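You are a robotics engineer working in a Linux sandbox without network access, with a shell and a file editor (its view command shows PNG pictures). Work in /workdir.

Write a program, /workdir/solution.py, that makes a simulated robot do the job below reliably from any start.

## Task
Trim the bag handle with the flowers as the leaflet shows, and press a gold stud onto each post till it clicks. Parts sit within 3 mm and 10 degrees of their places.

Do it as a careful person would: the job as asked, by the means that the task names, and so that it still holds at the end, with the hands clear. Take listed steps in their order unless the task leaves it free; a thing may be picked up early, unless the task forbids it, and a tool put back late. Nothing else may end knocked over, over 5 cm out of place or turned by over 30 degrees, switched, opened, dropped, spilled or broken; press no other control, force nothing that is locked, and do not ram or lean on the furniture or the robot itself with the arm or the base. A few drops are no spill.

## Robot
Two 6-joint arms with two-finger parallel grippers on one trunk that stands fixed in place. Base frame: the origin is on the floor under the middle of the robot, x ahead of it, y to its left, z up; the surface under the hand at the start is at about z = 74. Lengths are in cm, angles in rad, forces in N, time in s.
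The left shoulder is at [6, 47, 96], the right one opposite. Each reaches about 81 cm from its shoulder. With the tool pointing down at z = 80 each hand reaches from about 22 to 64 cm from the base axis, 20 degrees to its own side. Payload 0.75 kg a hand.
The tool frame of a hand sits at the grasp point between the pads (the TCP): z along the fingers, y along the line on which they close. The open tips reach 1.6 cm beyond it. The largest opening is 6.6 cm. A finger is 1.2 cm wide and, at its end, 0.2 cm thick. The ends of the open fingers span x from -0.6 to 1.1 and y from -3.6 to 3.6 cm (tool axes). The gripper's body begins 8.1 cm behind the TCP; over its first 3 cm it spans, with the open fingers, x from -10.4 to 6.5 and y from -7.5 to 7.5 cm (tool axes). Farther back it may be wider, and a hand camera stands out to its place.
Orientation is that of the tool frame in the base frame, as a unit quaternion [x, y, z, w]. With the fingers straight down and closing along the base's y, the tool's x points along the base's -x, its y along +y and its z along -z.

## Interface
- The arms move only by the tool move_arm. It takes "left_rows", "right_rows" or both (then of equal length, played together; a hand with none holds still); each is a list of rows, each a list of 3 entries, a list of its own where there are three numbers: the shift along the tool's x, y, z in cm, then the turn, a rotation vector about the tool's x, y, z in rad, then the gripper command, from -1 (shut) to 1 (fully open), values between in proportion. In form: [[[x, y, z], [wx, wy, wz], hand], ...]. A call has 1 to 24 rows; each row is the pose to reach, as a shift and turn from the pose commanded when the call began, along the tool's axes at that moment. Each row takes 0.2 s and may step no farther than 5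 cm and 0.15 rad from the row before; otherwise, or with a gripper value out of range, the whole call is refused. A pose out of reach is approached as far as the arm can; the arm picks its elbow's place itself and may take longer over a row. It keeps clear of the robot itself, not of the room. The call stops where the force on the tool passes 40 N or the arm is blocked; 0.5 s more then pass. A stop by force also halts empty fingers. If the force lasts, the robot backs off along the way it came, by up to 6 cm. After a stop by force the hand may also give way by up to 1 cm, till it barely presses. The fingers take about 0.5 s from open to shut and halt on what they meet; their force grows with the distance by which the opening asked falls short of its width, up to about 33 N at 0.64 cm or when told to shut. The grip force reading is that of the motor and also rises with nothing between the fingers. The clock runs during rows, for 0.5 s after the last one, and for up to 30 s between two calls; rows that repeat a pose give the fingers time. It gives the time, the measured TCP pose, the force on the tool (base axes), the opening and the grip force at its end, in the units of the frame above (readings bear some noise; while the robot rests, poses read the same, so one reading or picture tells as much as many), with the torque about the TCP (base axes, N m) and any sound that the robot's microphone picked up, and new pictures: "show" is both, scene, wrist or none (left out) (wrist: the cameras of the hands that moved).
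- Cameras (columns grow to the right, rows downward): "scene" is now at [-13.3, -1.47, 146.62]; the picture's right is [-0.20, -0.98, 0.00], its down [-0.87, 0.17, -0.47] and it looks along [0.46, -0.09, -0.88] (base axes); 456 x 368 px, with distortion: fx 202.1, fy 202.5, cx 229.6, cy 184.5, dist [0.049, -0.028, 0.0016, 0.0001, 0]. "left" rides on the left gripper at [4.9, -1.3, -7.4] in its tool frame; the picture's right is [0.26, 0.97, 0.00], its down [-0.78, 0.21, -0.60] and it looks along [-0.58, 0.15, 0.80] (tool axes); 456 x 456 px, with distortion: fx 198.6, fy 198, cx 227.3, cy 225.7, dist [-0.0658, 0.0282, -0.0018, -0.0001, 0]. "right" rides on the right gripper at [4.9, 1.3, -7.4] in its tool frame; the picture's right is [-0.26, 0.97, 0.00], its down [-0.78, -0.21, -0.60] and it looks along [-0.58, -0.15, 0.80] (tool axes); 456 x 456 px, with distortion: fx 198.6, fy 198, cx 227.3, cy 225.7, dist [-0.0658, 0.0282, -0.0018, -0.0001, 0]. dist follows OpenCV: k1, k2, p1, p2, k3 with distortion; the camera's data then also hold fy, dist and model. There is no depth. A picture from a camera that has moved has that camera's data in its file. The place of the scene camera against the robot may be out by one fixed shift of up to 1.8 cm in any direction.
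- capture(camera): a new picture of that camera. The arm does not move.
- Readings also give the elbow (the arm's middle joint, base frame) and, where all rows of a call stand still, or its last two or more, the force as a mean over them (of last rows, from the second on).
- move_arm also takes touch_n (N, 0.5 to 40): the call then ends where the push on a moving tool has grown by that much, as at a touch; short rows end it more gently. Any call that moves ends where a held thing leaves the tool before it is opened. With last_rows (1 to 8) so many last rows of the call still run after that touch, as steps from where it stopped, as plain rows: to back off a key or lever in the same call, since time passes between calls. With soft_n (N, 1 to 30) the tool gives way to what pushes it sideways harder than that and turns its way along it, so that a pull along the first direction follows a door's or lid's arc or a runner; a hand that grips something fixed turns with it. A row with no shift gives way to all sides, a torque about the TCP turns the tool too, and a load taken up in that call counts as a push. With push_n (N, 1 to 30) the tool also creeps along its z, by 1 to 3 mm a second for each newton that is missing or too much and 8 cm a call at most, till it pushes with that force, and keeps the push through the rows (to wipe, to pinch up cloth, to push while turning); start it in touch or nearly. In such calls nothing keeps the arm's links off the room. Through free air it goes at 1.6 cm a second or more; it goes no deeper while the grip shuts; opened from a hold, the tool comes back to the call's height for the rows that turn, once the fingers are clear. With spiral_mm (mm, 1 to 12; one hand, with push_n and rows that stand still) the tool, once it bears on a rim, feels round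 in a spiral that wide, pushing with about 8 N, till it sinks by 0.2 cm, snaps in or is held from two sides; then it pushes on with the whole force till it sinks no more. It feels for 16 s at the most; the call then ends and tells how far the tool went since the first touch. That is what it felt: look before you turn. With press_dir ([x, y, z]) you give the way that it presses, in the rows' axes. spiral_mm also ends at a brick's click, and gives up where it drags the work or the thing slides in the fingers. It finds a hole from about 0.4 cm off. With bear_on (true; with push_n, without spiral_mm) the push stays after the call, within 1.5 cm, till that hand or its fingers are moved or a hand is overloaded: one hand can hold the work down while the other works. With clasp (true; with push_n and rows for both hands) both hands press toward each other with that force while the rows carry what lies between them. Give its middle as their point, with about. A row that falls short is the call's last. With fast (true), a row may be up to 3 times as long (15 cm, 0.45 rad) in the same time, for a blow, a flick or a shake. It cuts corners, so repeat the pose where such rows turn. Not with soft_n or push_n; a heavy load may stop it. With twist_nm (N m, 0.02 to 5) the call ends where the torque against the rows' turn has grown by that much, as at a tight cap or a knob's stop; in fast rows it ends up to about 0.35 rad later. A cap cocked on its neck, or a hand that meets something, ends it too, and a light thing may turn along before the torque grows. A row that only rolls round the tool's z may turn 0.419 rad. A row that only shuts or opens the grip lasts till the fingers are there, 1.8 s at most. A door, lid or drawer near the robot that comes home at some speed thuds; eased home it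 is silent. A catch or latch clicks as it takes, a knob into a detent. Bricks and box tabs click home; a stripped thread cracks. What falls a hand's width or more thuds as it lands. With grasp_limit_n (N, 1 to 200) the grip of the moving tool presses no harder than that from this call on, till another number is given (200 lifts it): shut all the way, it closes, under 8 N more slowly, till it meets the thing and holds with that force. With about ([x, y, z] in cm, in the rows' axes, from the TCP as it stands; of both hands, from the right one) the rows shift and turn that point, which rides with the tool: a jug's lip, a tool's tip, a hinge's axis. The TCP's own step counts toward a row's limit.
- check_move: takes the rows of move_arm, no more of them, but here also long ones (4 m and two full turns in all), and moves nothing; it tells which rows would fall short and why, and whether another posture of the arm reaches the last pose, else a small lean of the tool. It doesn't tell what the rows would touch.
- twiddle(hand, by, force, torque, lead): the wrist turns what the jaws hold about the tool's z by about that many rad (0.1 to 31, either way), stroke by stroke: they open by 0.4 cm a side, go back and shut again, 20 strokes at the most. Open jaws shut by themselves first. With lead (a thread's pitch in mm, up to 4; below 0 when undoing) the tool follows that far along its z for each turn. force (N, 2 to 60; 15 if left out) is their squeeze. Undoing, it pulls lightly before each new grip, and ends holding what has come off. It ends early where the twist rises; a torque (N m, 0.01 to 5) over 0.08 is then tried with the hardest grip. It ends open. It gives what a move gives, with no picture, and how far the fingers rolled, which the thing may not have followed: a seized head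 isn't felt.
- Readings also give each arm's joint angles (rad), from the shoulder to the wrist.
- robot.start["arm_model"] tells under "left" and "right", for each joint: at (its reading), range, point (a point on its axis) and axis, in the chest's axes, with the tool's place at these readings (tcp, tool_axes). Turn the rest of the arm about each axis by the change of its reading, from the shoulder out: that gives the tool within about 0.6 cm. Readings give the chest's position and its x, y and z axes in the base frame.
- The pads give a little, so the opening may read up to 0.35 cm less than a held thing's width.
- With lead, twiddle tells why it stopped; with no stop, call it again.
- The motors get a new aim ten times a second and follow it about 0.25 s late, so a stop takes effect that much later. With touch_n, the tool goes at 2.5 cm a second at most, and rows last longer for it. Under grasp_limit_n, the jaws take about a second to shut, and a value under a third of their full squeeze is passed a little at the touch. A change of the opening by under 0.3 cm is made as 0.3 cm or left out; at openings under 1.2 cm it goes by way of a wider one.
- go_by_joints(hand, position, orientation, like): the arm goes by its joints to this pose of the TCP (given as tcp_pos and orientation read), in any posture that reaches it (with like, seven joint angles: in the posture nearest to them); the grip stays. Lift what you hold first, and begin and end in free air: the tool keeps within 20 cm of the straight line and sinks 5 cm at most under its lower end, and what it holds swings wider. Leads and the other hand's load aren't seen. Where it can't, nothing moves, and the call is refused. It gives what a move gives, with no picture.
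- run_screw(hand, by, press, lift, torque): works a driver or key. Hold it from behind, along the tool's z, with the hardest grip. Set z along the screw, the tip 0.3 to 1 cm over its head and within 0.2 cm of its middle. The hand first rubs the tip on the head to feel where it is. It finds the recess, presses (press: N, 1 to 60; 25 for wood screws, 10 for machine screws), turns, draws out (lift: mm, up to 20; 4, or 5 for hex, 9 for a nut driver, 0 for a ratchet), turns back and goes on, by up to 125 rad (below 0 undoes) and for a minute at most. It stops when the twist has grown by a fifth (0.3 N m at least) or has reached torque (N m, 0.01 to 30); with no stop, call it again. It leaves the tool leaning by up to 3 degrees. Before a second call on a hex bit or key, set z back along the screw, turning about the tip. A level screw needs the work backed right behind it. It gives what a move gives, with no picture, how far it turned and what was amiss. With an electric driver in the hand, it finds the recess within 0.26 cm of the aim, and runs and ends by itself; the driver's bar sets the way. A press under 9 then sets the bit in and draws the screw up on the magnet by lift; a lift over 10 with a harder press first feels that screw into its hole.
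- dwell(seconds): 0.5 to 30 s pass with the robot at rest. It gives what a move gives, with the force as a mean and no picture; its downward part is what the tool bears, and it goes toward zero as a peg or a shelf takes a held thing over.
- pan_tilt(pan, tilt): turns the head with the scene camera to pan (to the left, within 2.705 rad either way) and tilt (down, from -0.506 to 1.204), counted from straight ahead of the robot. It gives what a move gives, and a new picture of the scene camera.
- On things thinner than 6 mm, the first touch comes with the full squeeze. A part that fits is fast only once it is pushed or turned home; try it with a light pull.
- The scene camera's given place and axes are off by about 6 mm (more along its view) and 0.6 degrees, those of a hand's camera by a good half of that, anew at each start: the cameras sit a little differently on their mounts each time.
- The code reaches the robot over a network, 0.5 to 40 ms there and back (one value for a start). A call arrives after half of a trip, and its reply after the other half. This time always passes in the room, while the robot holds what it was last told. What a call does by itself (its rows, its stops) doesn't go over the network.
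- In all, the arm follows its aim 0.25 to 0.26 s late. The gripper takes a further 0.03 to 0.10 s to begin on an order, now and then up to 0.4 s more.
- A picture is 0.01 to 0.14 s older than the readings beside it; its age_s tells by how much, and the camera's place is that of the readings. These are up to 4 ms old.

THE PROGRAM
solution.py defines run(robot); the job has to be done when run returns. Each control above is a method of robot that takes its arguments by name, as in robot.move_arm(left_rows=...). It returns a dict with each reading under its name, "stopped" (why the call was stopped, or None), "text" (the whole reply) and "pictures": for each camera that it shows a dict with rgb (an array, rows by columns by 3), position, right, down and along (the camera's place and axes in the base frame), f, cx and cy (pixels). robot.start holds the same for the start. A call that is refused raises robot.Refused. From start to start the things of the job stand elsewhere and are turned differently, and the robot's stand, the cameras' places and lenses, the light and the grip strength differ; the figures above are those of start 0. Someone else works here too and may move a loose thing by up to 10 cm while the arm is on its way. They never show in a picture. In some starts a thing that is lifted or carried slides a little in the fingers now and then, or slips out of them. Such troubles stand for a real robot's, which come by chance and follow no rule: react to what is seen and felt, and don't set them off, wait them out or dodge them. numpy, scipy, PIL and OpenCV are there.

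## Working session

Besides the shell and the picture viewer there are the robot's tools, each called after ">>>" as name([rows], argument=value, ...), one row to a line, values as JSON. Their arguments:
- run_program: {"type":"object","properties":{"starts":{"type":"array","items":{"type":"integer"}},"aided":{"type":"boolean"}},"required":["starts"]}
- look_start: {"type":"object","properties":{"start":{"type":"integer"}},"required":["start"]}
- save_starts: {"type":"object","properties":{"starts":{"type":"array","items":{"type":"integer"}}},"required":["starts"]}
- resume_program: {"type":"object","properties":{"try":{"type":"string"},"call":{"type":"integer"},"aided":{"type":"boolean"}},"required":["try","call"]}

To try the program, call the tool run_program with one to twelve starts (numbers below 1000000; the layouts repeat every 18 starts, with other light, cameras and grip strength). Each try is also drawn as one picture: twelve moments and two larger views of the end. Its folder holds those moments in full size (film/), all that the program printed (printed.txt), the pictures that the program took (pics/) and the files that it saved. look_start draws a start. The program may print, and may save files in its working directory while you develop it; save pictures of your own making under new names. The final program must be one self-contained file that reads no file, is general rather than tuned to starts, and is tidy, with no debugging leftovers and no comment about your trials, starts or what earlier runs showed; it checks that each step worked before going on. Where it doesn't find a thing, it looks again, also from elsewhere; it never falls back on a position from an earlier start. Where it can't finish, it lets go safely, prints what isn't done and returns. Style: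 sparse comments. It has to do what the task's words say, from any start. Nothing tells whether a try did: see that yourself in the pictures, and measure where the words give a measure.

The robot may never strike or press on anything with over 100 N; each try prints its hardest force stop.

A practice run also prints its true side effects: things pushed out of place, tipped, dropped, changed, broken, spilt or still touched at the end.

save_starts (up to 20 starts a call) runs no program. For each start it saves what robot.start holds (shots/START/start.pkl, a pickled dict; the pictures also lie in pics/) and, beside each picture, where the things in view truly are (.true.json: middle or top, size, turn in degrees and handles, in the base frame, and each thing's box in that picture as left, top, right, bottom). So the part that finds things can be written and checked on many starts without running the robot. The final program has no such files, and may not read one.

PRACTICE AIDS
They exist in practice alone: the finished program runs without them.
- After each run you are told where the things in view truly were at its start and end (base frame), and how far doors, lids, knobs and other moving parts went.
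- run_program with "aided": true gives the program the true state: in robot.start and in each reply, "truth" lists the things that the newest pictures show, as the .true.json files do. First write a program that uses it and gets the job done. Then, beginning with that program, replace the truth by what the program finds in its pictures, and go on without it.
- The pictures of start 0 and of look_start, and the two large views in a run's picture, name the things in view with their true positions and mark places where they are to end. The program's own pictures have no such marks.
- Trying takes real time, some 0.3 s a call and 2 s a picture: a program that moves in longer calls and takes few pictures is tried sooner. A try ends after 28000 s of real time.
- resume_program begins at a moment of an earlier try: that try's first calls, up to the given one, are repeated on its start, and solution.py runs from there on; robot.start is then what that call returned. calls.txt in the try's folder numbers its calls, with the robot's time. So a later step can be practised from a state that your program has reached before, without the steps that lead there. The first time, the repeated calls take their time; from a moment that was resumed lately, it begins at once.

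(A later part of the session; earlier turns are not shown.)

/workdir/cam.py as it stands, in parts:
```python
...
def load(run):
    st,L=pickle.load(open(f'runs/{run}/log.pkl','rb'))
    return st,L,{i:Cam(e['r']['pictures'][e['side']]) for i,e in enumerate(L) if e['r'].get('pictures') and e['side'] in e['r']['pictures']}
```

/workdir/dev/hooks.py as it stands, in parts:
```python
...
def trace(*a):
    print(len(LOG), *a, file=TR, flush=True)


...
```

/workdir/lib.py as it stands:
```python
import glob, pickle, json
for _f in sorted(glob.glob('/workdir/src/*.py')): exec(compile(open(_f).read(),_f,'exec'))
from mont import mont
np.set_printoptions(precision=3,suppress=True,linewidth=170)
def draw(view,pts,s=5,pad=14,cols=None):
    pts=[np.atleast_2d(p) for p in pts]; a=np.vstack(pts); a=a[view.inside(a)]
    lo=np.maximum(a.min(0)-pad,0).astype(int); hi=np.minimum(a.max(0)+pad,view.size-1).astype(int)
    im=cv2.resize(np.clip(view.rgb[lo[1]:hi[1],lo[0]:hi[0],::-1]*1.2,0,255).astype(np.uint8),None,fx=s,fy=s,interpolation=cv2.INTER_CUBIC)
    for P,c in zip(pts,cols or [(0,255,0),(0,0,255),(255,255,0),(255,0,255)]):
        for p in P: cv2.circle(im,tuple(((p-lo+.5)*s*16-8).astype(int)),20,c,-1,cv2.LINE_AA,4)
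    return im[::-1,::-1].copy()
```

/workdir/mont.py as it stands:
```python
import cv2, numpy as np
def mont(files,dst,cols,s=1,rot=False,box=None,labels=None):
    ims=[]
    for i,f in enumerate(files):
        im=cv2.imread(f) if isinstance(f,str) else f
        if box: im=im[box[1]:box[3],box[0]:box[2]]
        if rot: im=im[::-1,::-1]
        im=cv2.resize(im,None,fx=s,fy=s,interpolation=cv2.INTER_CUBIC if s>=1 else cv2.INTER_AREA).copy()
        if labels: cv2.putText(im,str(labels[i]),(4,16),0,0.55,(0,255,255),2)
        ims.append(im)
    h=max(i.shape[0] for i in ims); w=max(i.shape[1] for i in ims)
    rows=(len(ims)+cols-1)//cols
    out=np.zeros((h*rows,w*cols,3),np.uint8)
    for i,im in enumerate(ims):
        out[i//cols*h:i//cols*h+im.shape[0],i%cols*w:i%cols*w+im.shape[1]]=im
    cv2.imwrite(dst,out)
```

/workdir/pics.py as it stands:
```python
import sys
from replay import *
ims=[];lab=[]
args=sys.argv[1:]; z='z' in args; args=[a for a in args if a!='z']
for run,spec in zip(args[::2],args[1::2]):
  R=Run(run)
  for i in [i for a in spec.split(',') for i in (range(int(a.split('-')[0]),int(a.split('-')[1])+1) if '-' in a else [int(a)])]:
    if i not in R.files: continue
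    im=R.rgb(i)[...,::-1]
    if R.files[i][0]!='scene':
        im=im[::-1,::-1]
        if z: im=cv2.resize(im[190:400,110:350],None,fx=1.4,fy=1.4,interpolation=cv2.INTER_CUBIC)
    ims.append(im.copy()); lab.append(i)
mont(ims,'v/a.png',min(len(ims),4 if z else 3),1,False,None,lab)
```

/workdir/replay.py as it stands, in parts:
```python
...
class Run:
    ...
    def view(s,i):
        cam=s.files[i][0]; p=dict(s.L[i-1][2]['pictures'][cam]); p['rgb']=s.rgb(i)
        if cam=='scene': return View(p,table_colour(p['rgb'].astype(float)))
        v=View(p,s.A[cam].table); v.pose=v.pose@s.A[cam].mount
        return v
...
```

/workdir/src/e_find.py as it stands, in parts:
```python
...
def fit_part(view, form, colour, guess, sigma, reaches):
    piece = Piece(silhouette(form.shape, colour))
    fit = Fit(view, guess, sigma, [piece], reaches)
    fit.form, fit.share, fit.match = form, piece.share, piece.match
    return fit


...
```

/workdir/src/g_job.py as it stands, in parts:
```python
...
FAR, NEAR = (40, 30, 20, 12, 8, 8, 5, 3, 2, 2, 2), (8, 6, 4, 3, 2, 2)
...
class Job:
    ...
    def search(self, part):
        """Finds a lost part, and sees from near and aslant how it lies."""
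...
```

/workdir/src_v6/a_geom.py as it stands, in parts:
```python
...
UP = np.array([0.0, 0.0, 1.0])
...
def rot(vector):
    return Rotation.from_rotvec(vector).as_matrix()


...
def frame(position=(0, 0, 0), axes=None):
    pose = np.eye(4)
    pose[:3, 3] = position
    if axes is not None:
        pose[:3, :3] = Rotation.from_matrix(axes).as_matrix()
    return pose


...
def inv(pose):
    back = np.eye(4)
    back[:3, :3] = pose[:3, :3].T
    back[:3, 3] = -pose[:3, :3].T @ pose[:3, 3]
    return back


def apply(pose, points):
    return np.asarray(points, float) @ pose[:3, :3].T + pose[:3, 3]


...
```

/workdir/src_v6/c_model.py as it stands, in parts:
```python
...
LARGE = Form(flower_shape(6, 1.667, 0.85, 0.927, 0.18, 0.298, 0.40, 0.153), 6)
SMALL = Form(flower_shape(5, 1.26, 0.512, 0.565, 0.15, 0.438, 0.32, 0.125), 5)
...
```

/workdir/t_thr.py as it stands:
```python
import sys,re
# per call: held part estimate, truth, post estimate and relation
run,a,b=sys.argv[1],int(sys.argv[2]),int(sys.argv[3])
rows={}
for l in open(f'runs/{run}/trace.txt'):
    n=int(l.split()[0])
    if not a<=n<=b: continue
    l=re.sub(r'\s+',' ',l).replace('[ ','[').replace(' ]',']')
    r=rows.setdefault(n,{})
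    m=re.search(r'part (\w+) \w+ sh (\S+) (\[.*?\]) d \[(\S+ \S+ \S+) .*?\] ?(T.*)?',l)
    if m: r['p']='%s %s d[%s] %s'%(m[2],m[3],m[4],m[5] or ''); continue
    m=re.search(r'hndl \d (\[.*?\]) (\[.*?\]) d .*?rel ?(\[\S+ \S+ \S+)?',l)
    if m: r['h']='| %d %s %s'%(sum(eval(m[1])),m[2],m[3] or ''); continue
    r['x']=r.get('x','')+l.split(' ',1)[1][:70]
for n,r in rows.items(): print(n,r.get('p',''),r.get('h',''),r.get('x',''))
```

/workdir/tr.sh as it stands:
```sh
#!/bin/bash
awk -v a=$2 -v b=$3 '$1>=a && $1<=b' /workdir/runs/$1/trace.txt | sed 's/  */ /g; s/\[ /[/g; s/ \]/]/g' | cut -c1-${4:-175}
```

```bash
cd /workdir && python3 pics.py 028_start41 55,56,57,60,62,63,65,69,73,75,77,80 && ./tr.sh 028_start41 80 130 | grep -v hndl | head -70
```

```text
80 part LARGE white sh 0.12 [49.51 -3.01 75.36] d [-0.01 -0.07 -0.15 0.2 -0.38 5.43] T(49.5 -2.4 74.4 y-24 t40)
80 is_on_post False 0.0
82 part LARGE white sh 0.24 [49.82 -2.6 75.33] d [-0.13 0.06 -0.2 -0.11 -1.4 0.1] T(49.5 -2.4 74.4 y-24 t40)
82 is_on_post False 0.0
82 IS_PUT_RIGHT 1
83 part LARGE blue sh 0.80 [49.58 2.66 75.52] d [-0.02 0.03 0.03 0.29 0.61 0.42] T(49.6 2.7 75.4 y-31 t0)
83 is_on_post True -0.4
83 IS_PUT_RIGHT 0
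84 part LARGE pink sh 0.95 [49.48 8.37 75.15] d [0.03 0.05 -0.09 -0.06 0.36 0.78] T(49.5 8.2 75.4 y-30 t0)
84 is_on_post True 0.1
84 TAKE the large white flower 2
84 SEARCH the large white flower
86 fallen [50.4 -1.2 74.5] LARGE 0.85 t37 y-30 z76.2 | LARGE_OVER 0.44 t35 y-28 z76.0 | T(49.5 -2.4 74.4 y-24 t40)
88 fallen [49.8 -2.2 76.23] LARGE 0.72 t40 y-25 z76.6 | LARGE_OVER 0.61 t39 y34 z76.8 | T(49.5 -2.4 74.4 y-24 t40)
88 found LARGE [49.88 -2.51 76.59] y34
88 choose left tilt -0.00 strain 0.60 relay [37.4 1.4 74.]
89 part LARGE white sh 0.15 [50.33 -2.67 76.66] d [0.27 -0.58 -0.38 -0.21 -0.15 -4.98] T(49.5 -2.4 74.4 y-24 t40)
89 part LARGE white sh 0.22 [50.47 -4.92 76.83] d [-0.07 0.52 0.76 -0.14 -0.2 0.91] T(49.5 -2.4 74.4 y-24 t40)
89 part LARGE white sh 0.06 [61.58 4.86 76.85] d [0.16 -0.29 0.11 -0.18 0.25 3.99] T(49.6 2.7 75.4 y-31 t0)
89 SNAG the large white flower has moved
89 RECOVER
92 part LARGE white sh 0.16 [49.58 -2.98 75.88] d [-0.05 -0.01 0.33 0.85 0.06 7.79] T(49.5 -2.4 74.4 y-24 t40)
92 is_on_post False 0.0
94 part LARGE white sh 0.24 [49.84 -2.67 75.33] d [-0.12 0.07 -0.2 -0.3 -1.2 -0.2] T(49.5 -2.4 74.4 y-24 t40)
94 is_on_post False 0.0
94 IS_PUT_RIGHT 1
95 part LARGE blue sh 0.80 [49.59 2.67 75.53] d [-0.02 0.03 0.03 0.25 0.28 0.18] T(49.6 2.7 75.4 y-31 t0)
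95 is_on_post True -0.6
95 IS_PUT_RIGHT 0
96 part LARGE pink sh 0.96 [49.46 8.38 75.21] d [0.02 0.01 -0.05 -0.35 0.54 0.65] T(49.5 8.2 75.4 y-30 t0)
96 is_on_post True 0.1
96 TAKE the large white flower 2
96 SEARCH the large white flower
98 fallen [50.4 -1.2 74.5] LARGE 0.82 t37 y-30 z76.2 | LARGE_OVER 0.50 t37 y-29 z76.3 | T(49.5 -2.4 74.4 y-24 t40)
100 fallen [49.8 -2.2 76.22] LARGE 0.71 t41 y-25 z76.6 | LARGE_OVER 0.53 t38 y-24 z76.8 | T(49.5 -2.4 74.4 y-24 t40)
100 found LARGE [49.84 -2.44 76.61] y34
100 choose left tilt -0.00 strain 0.62 relay [37.4 1.4 74.]
101 part LARGE white sh 0.14 [49.95 -2.36 76.56] d [-0.24 -0.06 -0.28 -0.19 -0.05 -5.68] T(49.5 -2.4 74.4 y-24 t40)
101 part LARGE white sh 0.20 [50.47 -4.8 76.95] d [0.41 0.35 0.91 -0.21 0.05 1.05] T(49.5 -2.4 74.4 y-24 t40)
101 part LARGE white sh 0.08 [61.68 4.76 76.87] d [0.05 -0.21 0.17 0.15 -0. 0.6] T(49.6 2.7 75.4 y-31 t0)
101 SNAG the large white flower has moved
101 RECOVER
104 part LARGE white sh 0.15 [49.57 -2.99 75.84] d [-0.06 -0.02 0.32 0.83 0.07 7.25] T(49.5 -2.4 74.4 y-24 t40)
104 is_on_post False 0.0
106 part LARGE white sh 0.24 [49.83 -2.63 75.32] d [-0.13 0.07 -0.2 -0.04 -1.33 0.47] T(49.5 -2.4 74.4 y-24 t40)
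106 is_on_post False 0.0
106 IS_PUT_RIGHT 1
107 part LARGE blue sh 0.80 [49.57 2.65 75.51] d [-0.01 0.04 0.02 0.26 0.56 0.42] T(49.6 2.7 75.4 y-31 t0)
107 is_on_post True -0.5
107 IS_PUT_RIGHT 0
108 part LARGE pink sh 0.95 [49.46 8.37 75.19] d [0.03 0.03 -0.06 -0.21 0.07 0.23] T(49.5 8.2 75.4 y-30 t0)
108 is_on_post True -0.3
108 TAKE the large white flower 2
108 SEARCH the large white flower
110 fallen [50.4 -1.2 74.5] LARGE 0.84 t37 y-30 z76.2 | LARGE_OVER 0.47 t36 y-30 z76.2 | T(49.5 -2.4 74.4 y-24 t40)
112 fallen [49.8 -2.2 76.21] LARGE 0.74 t41 y-25 z76.7 | LARGE_OVER 0.58 t39 y-24 z76.8 | T(49.5 -2.4 74.4 y-24 t40)
112 found LARGE [49.84 -2.43 76.66] y34
112 choose left tilt -0.00 strain 0.62 relay [37.4 1.4 74.]
114 part LARGE white sh 0.21 [50.32 -3.46 76.01] d [0.08 -0.67 -1.45 0.16 0.27 -0.48] T(49.5 -2.4 74.4 y-24 t40)
114 part LARGE white sh 0.21 [50.43 -4.75 77.] d [-0.11 0.58 0.95 -0.09 -0.35 -2.38] T(49.5 -2.4 74.4 y-24 t40)
114 part LARGE white sh 0.06 [61.76 4.6 76.82] d [0.14 -0.12 0.13 -0.26 0.23 3.96] T(49.6 2.7 75.4 y-31 t0)
114 SNAG the large white flower has moved
114 RECOVER
117 part LARGE white sh 0.13 [49.58 -2.95 75.81] d [-0.08 -0.03 0.29 0.51 -0.01 6.89] T(49.5 -2.4 74.4 y-24 t40)
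117 is_on_post False 0.0
119 part LARGE white sh 0.16 [49.91 -2.58 75.47] d [-0.15 0.13 -0.07 -0.38 -1.49 0.07] T(49.5 -2.4 74.4 y-24 t40)
119 is_on_post False 0.0
119 IS_PUT_RIGHT 1
120 part LARGE blue sh 0.80 [49.56 2.63 75.52] d [0. 0.04 0.02 0.33 0.58 0.11] T(49.6 2.7 75.4 y-31 t0)
120 is_on_post True -0.4
```

View /workdir/v/a.png

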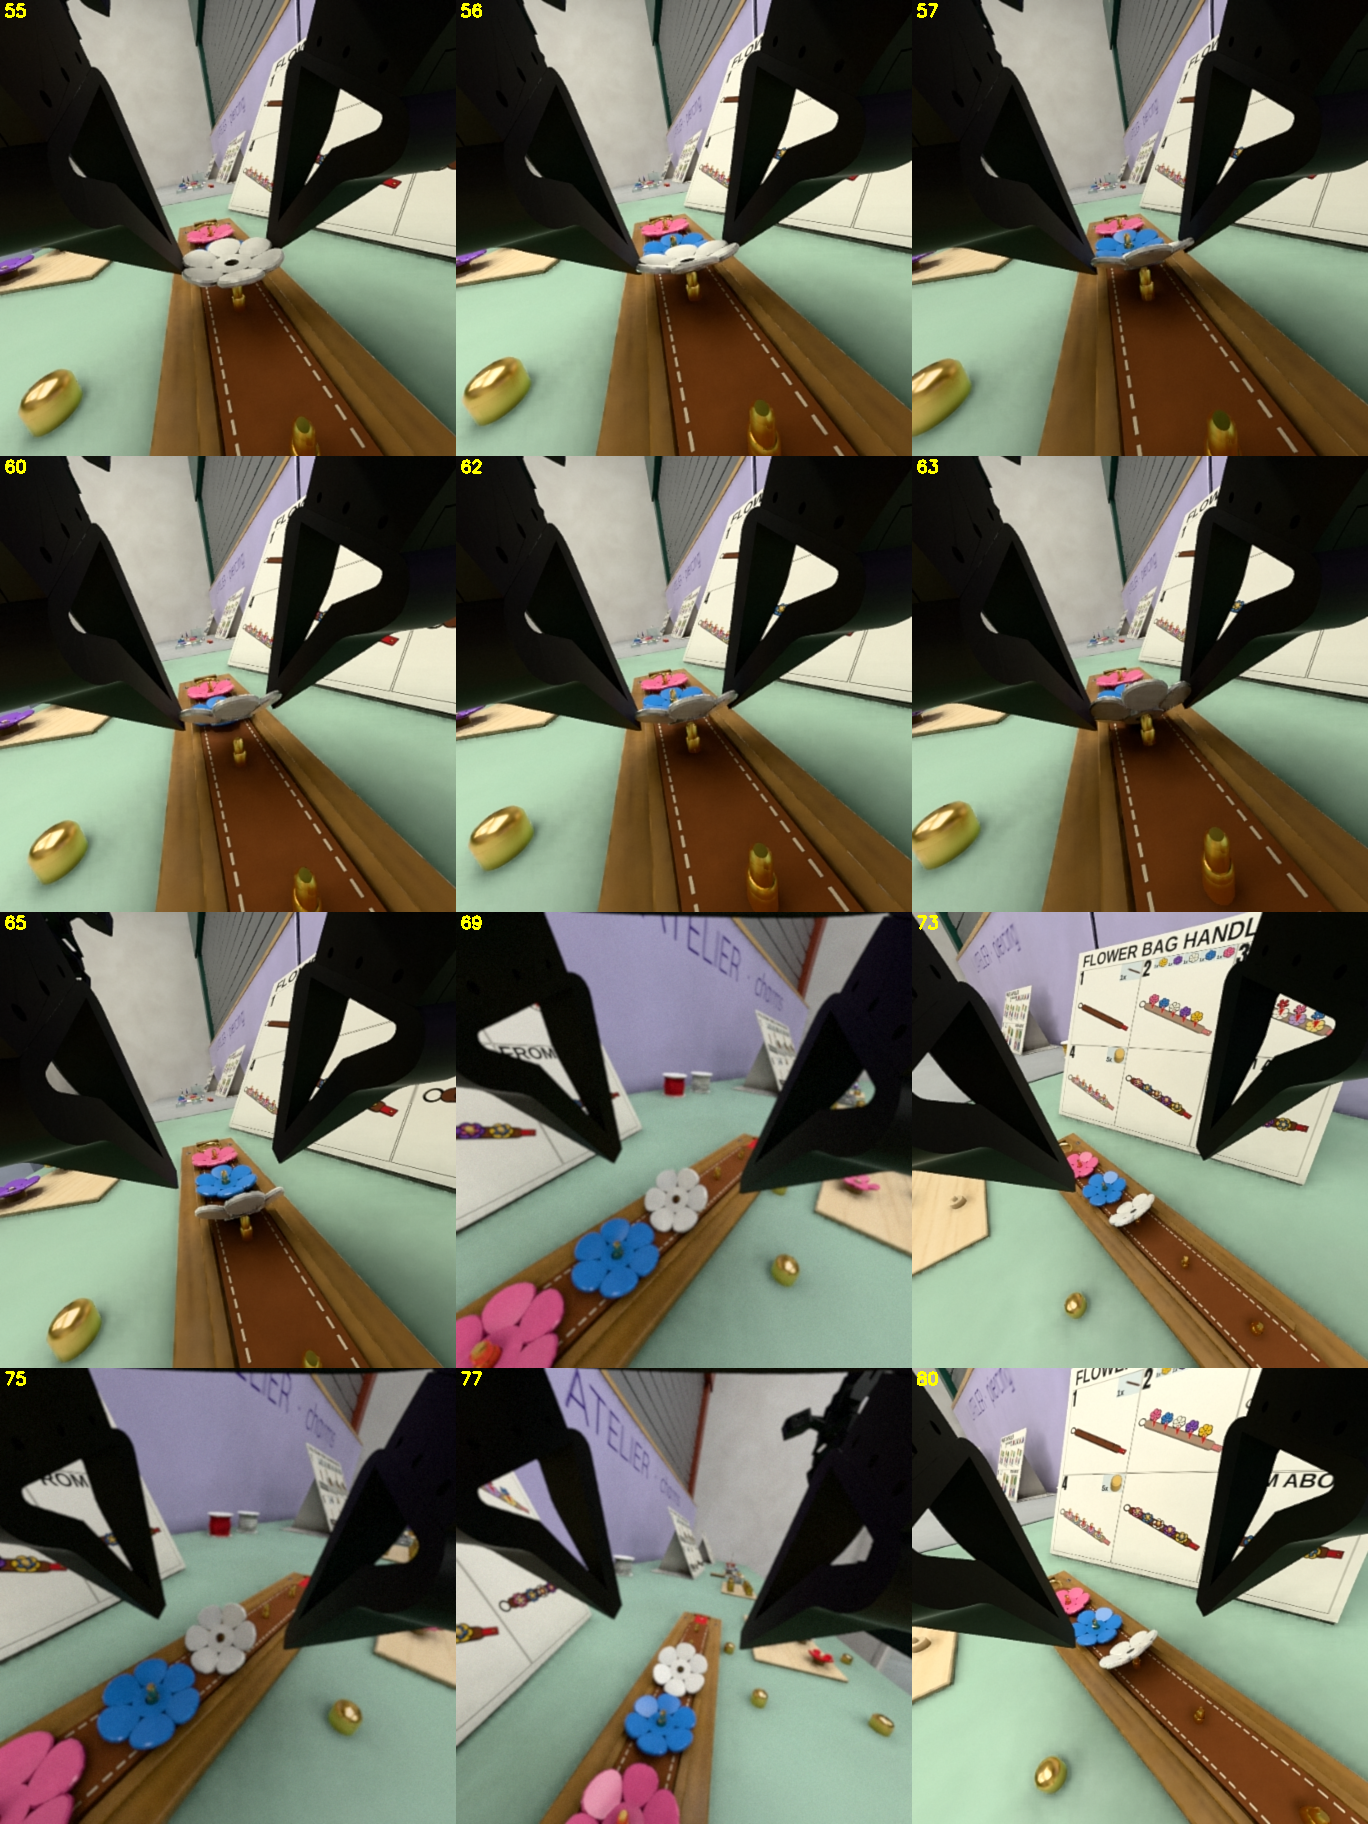

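```bash
cd /workdir && cat replay.py; ls runs | tail -40 | tr '\n' ' '; cat t_held.py | head -50; nproc
```

```text
from lib import *
from PIL import Image
class Fake:
    def __init__(s,st): s.start=st
class Run:
    def __init__(s,run):
        s.dir=f'/workdir/runs/{run}'
        s.st,s.L,s.F=pickle.load(open(s.dir+'/log.pkl','rb'))
        s.A={k:Arm(Fake(s.st),k) for k in ('left','right')}
        files=sorted(f for f in glob.glob(s.dir+'/pics/*.png') if not f.split('/')[-1].startswith('000_'))
        s.files={}; k=0
        for i,(n,kw,r) in enumerate(s.L):
            for cam in r.get('pictures') or {}:
                while k<len(files) and cam not in files[k]: k+=1
                if k<len(files): s.files[i+1]=(cam,files[k]); k+=1
    def rgb(s,i): return np.array(Image.open(s.files[i][1]).convert('RGB'))
    def view(s,i):
        cam=s.files[i][0]; p=dict(s.L[i-1][2]['pictures'][cam]); p['rgb']=s.rgb(i)
        if cam=='scene': return View(p,table_colour(p['rgb'].astype(float)))
        v=View(p,s.A[cam].table); v.pose=v.pose@s.A[cam].mount
        return v
    def fits(s,i,kind=None): return [f for f in s.F if f[0]==i and kind in (None,f[1])]
    def truth(s,i): return s.L[i-1][2].get('truth') or []
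def overlay(fit,s=3):
    good=[];bad=[]
    for p in fit.pieces:
        pts,n,fo,w=p.measure(fit.view,fit.pose@p.pose,2); px=fit.pixels(fit.pose@p.pose,pts)
        ok=(w>.1)&(abs(fo)<1); good.append(px[ok]); bad.append(px[~ok])
    return draw(fit.view,[np.vstack(good),np.vstack(bad)],s=s)
DEG=np.array([1,1,1,57.3,57.3,57.3])
023_start13 024_start1 024_start2 024_start3 024_start5 024_start6 024_start7 025_start1 025_start10 025_start3 025_start7 025_start8 025_start9 026_start18 026_start22 026_start29 026_start30 026_start31 026_start32 026_start33 026_start34 026_start35 027_start29 027_start30 027_start32 027_start33 027_start34 027_start8 028_start37 028_start38 028_start39 028_start41 028_start42 028_start43 028_start45 028_start46 028_start49 028_start50 028_start53 028_start58 import sys
from replay import *
R=Run(sys.argv[1]); ims=[];lab=[]
for i in [i for a in sys.argv[2].split(',') for i in (range(int(a.split('-')[0]),int(a.split('-')[1])+1) if '-' in a else [int(a)])]:
    for f in R.fits(i,'part'):
        if f[3][0]!='stud' or i not in R.files: continue
        r=R.L[i-1][2]; side=R.files[i][0]
        if r[side+'_opening']>2: continue
        v=R.view(i); fit=fit_part(v,*f[3])
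        tool=frame(r[side+'_tcp_pos'],Rotation.from_quat(r[side+'_orientation']).as_matrix())
        lev=rot(UP*yaw_of(tool@inv(leaning(0))))
        print(i,'%.2f'%fit.share,(lev.T@(fit.place-tool)[:3,3]).round(2),'z%.1f'%fit.place[2,3])
        ims.append(cv2.resize(overlay(fit,4),(200,220))); lab.append(i)
mont(ims,'v/a.png',7,1,False,None,lab)
2
```

```bash
cd /workdir && cat lib.py; cat > t_swing.py <<'E'
import sys,re,glob
from replay import *
def swung(pose,tool,a):
    pivot=frame(apply(pose,0.5*UP),tool[:3,:3])
    return pivot@frame(axes=rot([0,a,0]))@inv(pivot)@pose
for d in sorted(glob.glob('runs/02[5-8]_*')):
    run=d.split('/')[1]; R=None
    mode=''
    for l in open(d+'/trace.txt'):
        w=l.split(); n=int(w[0])
        if len(w)>1 and w[1] in('THREAD','LAY_DOWN','TAKE','SEARCH','IS_PUT_RIGHT','STRAIGHTEN','PRESS','MOUNT'): mode=w[1]
        m=re.search(r'part (LARGE|SMALL) (\w+) sh (\S+) .*T\((.*)\)',l)
        if m and mode in('THREAD','LAY_DOWN') and float(m[3])<=0.45:
            R=R or Run(run)
            if n not in R.files: continue
            side=R.files[n][0]; r=R.L[n-1][2]
            if side=='scene' : continue
            f=[f for f in R.fits(n,'part') if f[3][1]==m[2]][0]
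            if f[3][3][1]!=0.1 : continue
            if f[3][3][2]==0.4: continue
            tool=frame(r[side+'_tcp_pos'],Rotation.from_quat(r[side+'_orientation']).as_matrix())
            v=R.view(n); form=globals()[f[3][0]]
            fits=[fit_part(v,form,m[2],swung(f[3][2],tool,a),[.15,.15,.15,.08,.08,.08],NEAR) for a in (-.7,-.5,-.3,-.15,0,.15,.3,.5,.7)]
            b=max(fits,key=lambda f:f.match)
            print(run,n,mode[0],m[1],m[2],m[3],'T',m[4].split()[-1],'| sh %.2f t%d'%(b.share,np.degrees(np.arccos(min(1,b.place[2,2])))),(b.place-f[4])[:3,3].round(2),' '.join('%d'%(100*x.share) for x in fits),flush=True)
E
timeout 550 python3 t_swing.py 2>&1 | tail -90
```

```text
import glob, pickle, json
for _f in sorted(glob.glob('/workdir/src/*.py')): exec(compile(open(_f).read(),_f,'exec'))
from mont import mont
np.set_printoptions(precision=3,suppress=True,linewidth=170)
def draw(view,pts,s=5,pad=14,cols=None):
    pts=[np.atleast_2d(p) for p in pts]; a=np.vstack(pts); a=a[view.inside(a)]
    lo=np.maximum(a.min(0)-pad,0).astype(int); hi=np.minimum(a.max(0)+pad,view.size-1).astype(int)
    im=cv2.resize(np.clip(view.rgb[lo[1]:hi[1],lo[0]:hi[0],::-1]*1.2,0,255).astype(np.uint8),None,fx=s,fy=s,interpolation=cv2.INTER_CUBIC)
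    for P,c in zip(pts,cols or [(0,255,0),(0,0,255),(255,255,0),(255,0,255)]):
        for p in P: cv2.circle(im,tuple(((p-lo+.5)*s*16-8).astype(int)),20,c,-1,cv2.LINE_AA,4)
    return im[::-1,::-1].copy()
027_start8 93 T LARGE yellow 0.42 T t2 | sh 0.49 t3 [ 0.   -0.02  0.07] 4 5 16 45 42 48 39 14 18
027_start8 94 T LARGE yellow 0.41 T t2 | sh 0.48 t3 [-0.   -0.06  0.05] 6 8 17 37 45 47 47 20 15
027_start8 194 T SMALL red 0.45 T t1 | sh 0.46 t2 [ 0.06 -0.05 -0.06] 12 12 43 46 47 43 19 10 10
028_start37 49 T LARGE blue 0.29 T t0 | sh 0.35 t4 [-0.04 -0.    0.08] 2 1 18 27 29 34 34 1 0
028_start37 50 T LARGE blue 0.30 T t0 | sh 0.29 t3 [-0.    0.    0.01] 1 2 17 27 28 27 27 1 0
028_start37 74 T LARGE white 0.24 T t13 | sh 0.62 t9 [ 0.03 -0.03  0.24] 3 3 3 12 60 61 60 43 46
028_start37 75 T LARGE white 0.19 T t13 | sh 0.54 t8 [ 0.01 -0.01  0.21] 3 2 2 15 53 54 53 28 30
028_start37 76 T LARGE white 0.21 T t13 | sh 0.69 t9 [ 0.02 -0.05  0.25] 3 4 4 16 57 69 68 29 43
028_start37 77 T LARGE white 0.21 T t13 | sh 0.75 t9 [ 0.02 -0.06  0.26] 3 2 2 17 67 72 74 32 43
028_start37 78 T LARGE white 0.24 T t13 | sh 0.64 t9 [ 0.02 -0.08  0.27] 2 2 2 15 60 59 63 40 41
028_start37 79 T LARGE white 0.24 T t13 | sh 0.58 t10 [0.03 0.02 0.25] 3 2 2 10 58 58 62 32 40
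028_start37 80 T LARGE white 0.29 T t13 | sh 0.68 t9 [ 0.04 -0.04  0.23] 3 3 2 27 51 60 68 33 22
028_start37 81 T LARGE white 0.20 T t13 | sh 0.68 t10 [ 0.02 -0.13  0.29] 3 3 3 16 61 56 68 38 33
028_start37 82 T LARGE white 0.19 T t13 | sh 0.60 t10 [ 0.01 -0.06  0.27] 3 2 2 10 59 60 57 33 31
028_start37 83 T LARGE white 0.22 T t13 | sh 0.61 t10 [ 0.03 -0.08  0.28] 3 2 3 13 50 60 61 36 37
028_start37 84 T LARGE white 0.21 T t14 | sh 0.60 t10 [ 0.04 -0.07  0.31] 3 4 3 12 45 57 60 24 30
028_start37 85 T LARGE white 0.19 T t15 | sh 0.62 t12 [ 0.03 -0.06  0.32] 1 5 2 14 30 57 61 28 40
028_start37 86 T LARGE white 0.19 T t14 | sh 0.59 t11 [ 0.05 -0.06  0.32] 3 2 2 10 45 53 59 39 43
028_start37 87 T LARGE white 0.19 T t15 | sh 0.58 t11 [ 0.04 -0.1   0.32] 3 2 2 9 31 50 57 30 32
028_start37 88 T LARGE white 0.16 T t15 | sh 0.59 t12 [ 0.01 -0.11  0.35] 3 2 3 10 31 55 58 32 25
028_start37 89 T LARGE white 0.15 T t15 | sh 0.39 t11 [0.02 0.01 0.26] 4 3 2 9 13 39 35 37 32
028_start37 103 T LARGE purple 0.42 T t1 | sh 0.40 t3 [-0.   -0.    0.01] 1 4 29 38 40 39 41 4 0
028_start37 104 T LARGE purple 0.36 T t2 | sh 0.34 t2 [ 0.  0. -0.] 2 1 16 34 33 34 32 0 0
028_start37 136 T LARGE yellow 0.40 T t0 | sh 0.41 t3 [-0.  0.  0.] 6 8 22 42 40 41 33 2 1
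028_start38 37 T LARGE blue 0.36 T t1 | sh 0.35 t2 [-0.    0.    0.01] 3 6 22 37 35 34 34 1 0
028_start38 38 T LARGE blue 0.38 T t1 | sh 0.40 t2 [ 0.03 -0.02 -0.04] 3 2 20 40 39 34 30 0 1
028_start38 64 T LARGE white 0.36 T t4 | sh 0.33 t4 [-0.14 -0.05 -0.08] 4 11 16 27 31 32 35 12 1
028_start38 65 T LARGE white 0.41 T t3 | sh 0.51 t3 [-0.21  0.05  0.16] 7 6 21 34 46 50 42 15 10
028_start38 69 T LARGE white 0.44 T t1 | sh 0.47 t3 [-0.03  0.02  0.06] 3 4 22 42 42 47 40 1 0
028_start38 96 T LARGE purple 0.41 T t1 | sh 0.41 t2 [ 0. -0. -0.] 4 4 25 42 41 40 27 10 12
028_start38 97 T LARGE purple 0.36 T t1 | sh 0.39 t2 [-0.06  0.01  0.04] 6 5 19 36 33 39 9 12 8
028_start38 198 T SMALL yellow 0.42 T t1 | sh 0.42 t2 [ 0.   -0.01  0.  ] 6 12 30 42 41 40 23 12 4
028_start38 199 T SMALL yellow 0.39 T t1 | sh 0.40 t2 [ 0.01 -0.   -0.01] 7 8 16 40 39 38 12 12 13
028_start38 246 T SMALL pink 0.35 T t1 | sh 0.39 t5 [-0.03  0.03  0.09] 6 10 25 36 35 38 29 9 18
028_start39 37 T LARGE blue 0.34 T t0 | sh 0.37 t3 [ 0.05 -0.03 -0.07] 6 10 17 37 35 33 26 1 0
028_start39 53 T LARGE white 0.33 T t1 | sh 0.37 t3 [ 0.03 -0.01 -0.  ] 8 3 24 32 37 37 26 2 0
028_start39 54 T LARGE white 0.33 T t1 | sh 0.39 t5 [0.01 0.01 0.07] 9 5 23 31 35 39 27 1 1
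028_start39 81 T LARGE purple 0.42 T t0 | sh 0.42 t3 [-0.02 -0.    0.04] 4 3 35 41 41 41 32 10 20
028_start39 134 T SMALL white 0.40 T t1 | sh 0.52 t3 [ 0.03 -0.03 -0.06] 13 16 52 52 45 42 38 29 16
028_start39 162 T SMALL yellow 0.43 T t1 | sh 0.41 t3 [ 0.   -0.   -0.01] 13 12 28 41 40 40 17 11 10
028_start41 39 T LARGE blue 0.36 T t0 | sh 0.35 t4 [ 0.01  0.   -0.  ] 2 16 23 34 35 36 26 1 0
028_start41 56 T LARGE white 0.16 T t13 | sh 0.51 t11 [-0.04  0.01  0.27] 1 2 3 14 40 50 51 31 27
028_start41 57 T LARGE white 0.12 T t23 | sh 0.18 t27 [-0.05 -0.16  0.37] 4 8 3 6 5 15 15 18 11
028_start41 58 T LARGE white 0.09 T t28 | sh 0.23 t29 [ 0.01 -0.14  0.28] 3 1 1 5 10 11 4 23 18
028_start41 59 T LARGE white 0.09 T t28 | sh 0.26 t30 [-0.01 -0.14  0.24] 3 5 2 8 10 10 4 26 12
028_start41 60 T LARGE white 0.06 T t28 | sh 0.21 t31 [ 0.02 -0.19  0.2 ] 1 0 3 5 7 10 9 20 19
028_start41 61 T LARGE white 0.06 T t28 | sh 0.22 t35 [-0.02 -0.34  0.11] 3 2 1 9 4 10 9 22 21
028_start41 62 T LARGE white 0.07 T t28 | sh 0.23 t31 [-0.02 -0.14  0.19] 2 0 3 4 11 10 10 22 19
028_start41 63 T LARGE white 0.04 T t40 | sh 0.19 t44 [ 0.05 -0.36  0.28] 7 10 10 9 2 0 0 0 18
028_start42 71 T LARGE purple 0.45 T t1 | sh 0.45 t1 [-0.01 -0.01  0.01] 1 2 33 44 45 44 40 0 0
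028_start43 71 T LARGE purple 0.44 T t0 | sh 0.48 t1 [-0.03 -0.01  0.03] 4 6 44 45 45 48 35 4 3
028_start45 45 T LARGE blue 0.43 T t1 | sh 0.43 t3 [-0. -0.  0.] 5 3 27 42 42 44 35 1 0
028_start45 74 T LARGE white 0.42 T t0 | sh 0.47 t4 [-0.02  0.01  0.04] 5 6 30 42 42 46 21 2 0
028_start45 75 T LARGE white 0.45 T t0 | sh 0.45 t3 [ 0. -0. -0.] 3 6 25 43 44 41 33 0 1
028_start45 151 T LARGE yellow 0.42 T t1 | sh 0.42 t5 [ 0. -0. -0.] 5 6 44 43 42 43 37 1 15
028_start45 238 T SMALL red 0.38 T t2 | sh 0.37 t10 [0.06 0.14 0.06] 8 12 16 35 36 26 36 26 15
028_start45 268 T SMALL pink 0.41 T t1 | sh 0.41 t4 [ 0.04 -0.04 -0.03] 9 10 15 41 41 35 25 16 19
028_start46 70 T LARGE blue 0.44 T t1 | sh 0.44 t0 [-0.01  0.    0.  ] 5 5 26 41 44 42 15 8 7
028_start46 71 T LARGE blue 0.40 T t1 | sh 0.40 t1 [0. 0. 0.] 6 7 18 32 40 36 16 0 13
028_start46 99 T LARGE white 0.38 T t1 | sh 0.40 t2 [-0.   -0.    0.02] 6 6 37 35 40 31 22 23 10
028_start46 100 T LARGE white 0.39 T t1 | sh 0.44 t4 [0.06 0.01 0.09] 6 10 30 43 37 36 10 16 7
028_start46 101 T LARGE white 0.42 T t0 | sh 0.44 t2 [0.05 0.04 0.03] 9 9 30 40 44 39 21 16 7
028_start46 102 T LARGE white 0.40 T t1 | sh 0.40 t2 [-0. -0.  0.] 9 9 11 36 39 40 31 13 18
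028_start46 121 T LARGE purple 0.38 T t1 | sh 0.39 t1 [-0.05 -0.01  0.03] 6 6 30 43 39 39 32 1 14
028_start46 156 T LARGE yellow 0.38 T t0 | sh 0.38 t2 [-0.01 -0.    0.  ] 2 3 28 39 38 38 30 0 0
028_start49 91 T LARGE yellow 0.39 T t1 | sh 0.38 t2 [-0.  0.  0.] 1 1 22 40 38 39 28 1 0
028_start50 48 T LARGE blue 0.43 T t0 | sh 0.43 t2 [-0.03  0.01  0.03] 2 3 37 40 42 43 36 0 19
028_start50 49 T LARGE blue 0.36 T t0 | sh 0.36 t2 [ 0. -0.  0.] 2 2 24 34 36 38 37 0 0
028_start50 60 T LARGE white 0.37 T t2 | sh 0.46 t1 [ 0.12 -0.07 -0.06] 4 7 8 46 40 41 4 19 12
028_start50 63 T LARGE white 0.43 T t1 | sh 0.43 t2 [ 0. -0.  0.] 5 5 6 41 42 40 28 26 8
028_start50 64 T LARGE white 0.42 T t1 | sh 0.47 t2 [ 0.01 -0.06  0.03] 5 6 5 41 41 47 33 17 10
028_start50 80 T LARGE purple 0.39 T t1 | sh 0.39 t2 [-0.04 -0.02  0.07] 4 5 30 38 38 39 35 0 12
028_start50 121 T LARGE yellow 0.42 T t2 | sh 0.48 t3 [-0.05 -0.02  0.06] 6 8 41 41 41 48 40 2 1
028_start50 122 T LARGE yellow 0.40 T t2 | sh 0.42 t5 [ 0.03  0.01 -0.04] 3 10 24 42 38 37 34 1 0
028_start50 123 T LARGE yellow 0.41 T t2 | sh 0.41 t3 [-0.03 -0.01  0.02] 3 5 32 37 40 40 36 1 0
028_start50 191 T SMALL yellow 0.36 T t0 | sh 0.43 t3 [0.03 0.02 0.01] 5 11 24 28 43 33 36 12 5
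028_start50 192 T SMALL yellow 0.43 T t1 | sh 0.53 t3 [ 0.03 -0.01 -0.04] 5 19 23 53 41 46 27 26 12
028_start53 74 T LARGE purple 0.35 T t0 | sh 0.34 t2 [-0. -0.  0.] 3 2 19 32 33 33 34 0 0
028_start58 23 T LARGE pink 0.42 T t0 | sh 0.45 t3 [ 0.01 -0.   -0.  ] 4 5 39 42 45 44 36 0 15
028_start58 73 T LARGE blue 0.39 T t1 | sh 0.39 t3 [ 0.01  0.01 -0.01] 2 3 37 38 38 37 2 0 10
028_start58 74 T LARGE blue 0.35 T t1 | sh 0.36 t2 [ 0.01 -0.   -0.  ] 2 3 24 31 36 31 32 0 18
028_start58 110 T LARGE white 0.41 T t1 | sh 0.41 t2 [ 0. -0. -0.] 7 15 26 40 41 39 24 13 21
028_start58 111 T LARGE white 0.38 T t0 | sh 0.38 t2 [0. 0. 0.] 6 5 24 39 37 34 26 12 18
028_start58 112 T LARGE white 0.32 T t1 | sh 0.37 t4 [0.05 0.02 0.01] 6 9 19 37 31 35 7 9 17
028_start58 113 T LARGE white 0.29 T t0 | sh 0.28 t2 [ 0.01 -0.01  0.03] 4 8 10 29 28 20 16 9 1
028_start58 114 T LARGE white 0.20 T t1 | sh 0.26 t1 [-0.01 -0.    0.01] 3 10 7 23 26 18 21 4 0
028_start58 129 T LARGE purple 0.42 T t0 | sh 0.42 t1 [-0.01 -0.    0.01] 4 4 22 39 41 38 21 0 0
028_start58 179 T SMALL white 0.22 T t1 | sh 0.24 t6 [-0.06  0.11 -0.1 ] 9 12 21 25 21 23 13 19 17
028_start58 180 T SMALL white 0.33 T t1 | sh 0.34 t3 [-0.01  0.02  0.02] 14 14 20 22 34 33 22 22 10
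028_start58 186 T SMALL white 0.41 T t2 | sh 0.47 t4 [-0.01 -0.01 -0.  ] 12 14 44 44 46 34 43 33 10
```

```bash
cd /workdir && cat > t_swing2.py <<'E'
import sys,re,glob
from replay import *
out=[]
for d in sorted(glob.glob('runs/02[5-8]_*')):
    st,L,F=pickle.load(open(d+'/log.pkl','rb'))
    ep=None
    for n,kind,vp,a,place in F:
        if kind!='part' or a[0] not in('LARGE','SMALL','STUD'): continue
        s=a[3]
        if not (s[1]==0.1 and s[0] in(0.3,0.15)):
            if ep: out.append(ep); ep=None
            continue
        r=L[n-1][2]; side=[k for k in r['pictures']][0] if r.get('pictures') else None
        if side is None: continue
        tool=frame(r[side+'_tcp_pos'],Rotation.from_quat(r[side+'_orientation']).as_matrix())
        g=(inv(tool)@a[2])[:3,2]
        if ep is None: ep=dict(run=d[5:],n=n,form=a[0],up=g,sw=[])
        ep['sw'].append(np.degrees(np.arccos(min(1,g@ep['up']))))
for f in('LARGE','SMALL','STUD'):
    m=np.array([max(e['sw']) for e in out if e['form']==f]); print(f,len(m),np.percentile(m,[50,75,90,95,99,100]).round(1))
for e in out:
    if max(e['sw'])>7: print(e['run'],e['n'],e['form'],np.round(e['sw']).astype(int)[:30])
E
python3 t_swing2.py; python3 t_thr.py 028_start37 70 92 | cut -c1-170
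```

```text
LARGE 222 [0.8 1.2 1.5 1.9 3.7 6.5]
SMALL 229 [ 1.2  1.7  2.6  3.6  7.  12.4]
STUD 175 [0.5 0.9 1.4 1.9 2.8 5.7]
025_start3 265 SMALL [ 0  1  1  0  1  1  2  2  2  2  2  1  7 12]
025_start7 255 SMALL [0 0 6 7 7 7 7]
027_start29 253 SMALL [0 2 2 2 2 2 2 2 1 7]
70 0.69 [49.82 -2.23 78.08] d[-0.01 0.02 -0.] T(49.5 -2.2 77.5 y30 t0)  | 152 [49.77 -2.41 75.94] [-0.26 0.07 2.14 
71 0.71 [49.85 -2.26 78.07] d[0.01 -0.01 0.01] T(49.5 -2.3 77.5 y30 t0)  | 154 [49.77 -2.4 75.94] [-0.22 0.1 2.12 
72 0.65 [49.77 -2.25 77.98] d[0.01 -0. -0.03] T(49.4 -2.3 77.4 y30 t0)  | 152 [49.77 -2.42 75.92] [-0.24 0.02 2.05 
73 0.53 [49.91 -2.13 77.33] d[0.05 0.05 0.01] T(49.5 -2.2 76.7 y30 t2)  | 167 [49.77 -2.43 75.92] [-0.35 0.15 1.4 
74 0.24 [49.92 -2.22 76.92] d[-0.08 -0. -0.17] T(49.5 -2.2 76.0 y29 t13)  | 180 [49.89 -2.63 75.91] [-0.49 0.1 1.17 
75 0.19 [50.01 -2.69 78.16] d[-0.09 -0.01 -0.15] T(49.7 -2.7 77.2 y29 t13)  | 166 [49.87 -2.57 75.97] [-0.01 0.25 2.34 
76 0.21 [50.14 -2.58 77.79] d[-0.07 -0.01 -0.17] T(49.8 -2.6 76.8 y29 t13)  | 181 [49.88 -2.56 75.95] [-0.1 0.33 2.01 
77 0.21 [50.02 -2.46 77.75] d[-0.06 -0.01 -0.14] T(49.7 -2.5 76.8 y29 t13)  | 181 [49.88 -2.58 75.96] [-0.22 0.2 1.93 
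78 0.24 [50.18 -2.34 77.01] d[-0.06 -0.01 -0.17] T(49.8 -2.4 76.1 y29 t13)  | 186 [49.87 -2.62 75.91] [-0.37 0.36 1.26 
79 0.24 [50.12 -2.34 76.93] d[-0.09 -0.01 -0.18] T(49.8 -2.4 76.0 y29 t13)  | 182 [49.86 -2.68 75.93] [-0.43 0.33 1.17 
80 0.29 [49.65 -2.58 78.14] d[-0.08 -0.01 -0.15] T(49.3 -2.6 77.1 y30 t13)  | 173 [49.89 -2.64 75.97] [-0.17 -0.14 2.32 
81 0.20 [49.64 -2.57 77.69] d[-0.07 -0.02 -0.17] T(49.3 -2.6 76.7 y29 t13)  | 189 [49.89 -2.67 75.94] [-0.2 -0.18 1.92 
82 0.19 [49.63 -2.61 77.65] d[-0.07 -0.01 -0.17] T(49.3 -2.7 76.6 y29 t13)  | 191 [49.87 -2.67 75.96] [-0.15 -0.16 1.86 
83 0.22 [49.74 -2.49 76.95] d[-0.08 -0.01 -0.15] T(49.4 -2.5 76.0 y29 t13)  | 198 [49.86 -2.72 75.93] [-0.31 -0.04 1.16 
84 0.21 [49.97 -2.27 76.85] d[-0.1 -0.01 -0.17] T(49.6 -2.3 75.9 y29 t14)  | 185 [49.9 -2.72 75.9] [-0.54 0.14 1.1 
85 0.19 [49.71 -2.8 77.96] d[-0.07 -0.01 -0.14] T(49.4 -2.8 76.9 y29 t15)  | 195 [49.89 -2.63 75.99] [0.05 -0.1 2.1 
86 0.19 [49.9 -2.67 78.04] d[-0.11 -0.02 -0.17] T(49.6 -2.7 77.0 y29 t14)  | 177 [49.87 -2.64 75.97] [-0.11 0.14 2.24 
87 0.19 [49.81 -2.79 77.72] d[-0.09 -0.02 -0.17] T(49.4 -2.8 76.7 y29 t15)  | 196 [49.89 -2.68 75.93] [-0.01 0.02 1.97 
88 0.16 [49.84 -2.77 76.85] d[-0.06 -0.02 -0.18] T(49.5 -2.8 75.8 y29 t15)  | 202 [49.87 -2.68 75.94] [0.01 0.03 1.08 
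89 0.15 [49.9 -2.75 76.3] d[-0.06 -0.02 -0.14] T(49.5 -2.8 75.3 y29 t15)  | 171 [49.95 -2.68 75.94] [0.01 0. 0.49 
91 0.74 [49.98 -2.7 75.93] d[0.09 0.01 -0.03] T(49.5 -2.9 75.4 y31 t0)  | 201 [49.97 -2.58 75.97]  is_on_post True 0.3 MOUNT the large purple flower 3 TAKE the large purp
92 0.47 [27.25 19.08 76.02] d[-0.67 -0.38 0.63] T(27.9 17.8 75.4 y-67 t0)   choose right tilt 0.30 strain 0.45 [49.33 -7.51 76.08] 
```

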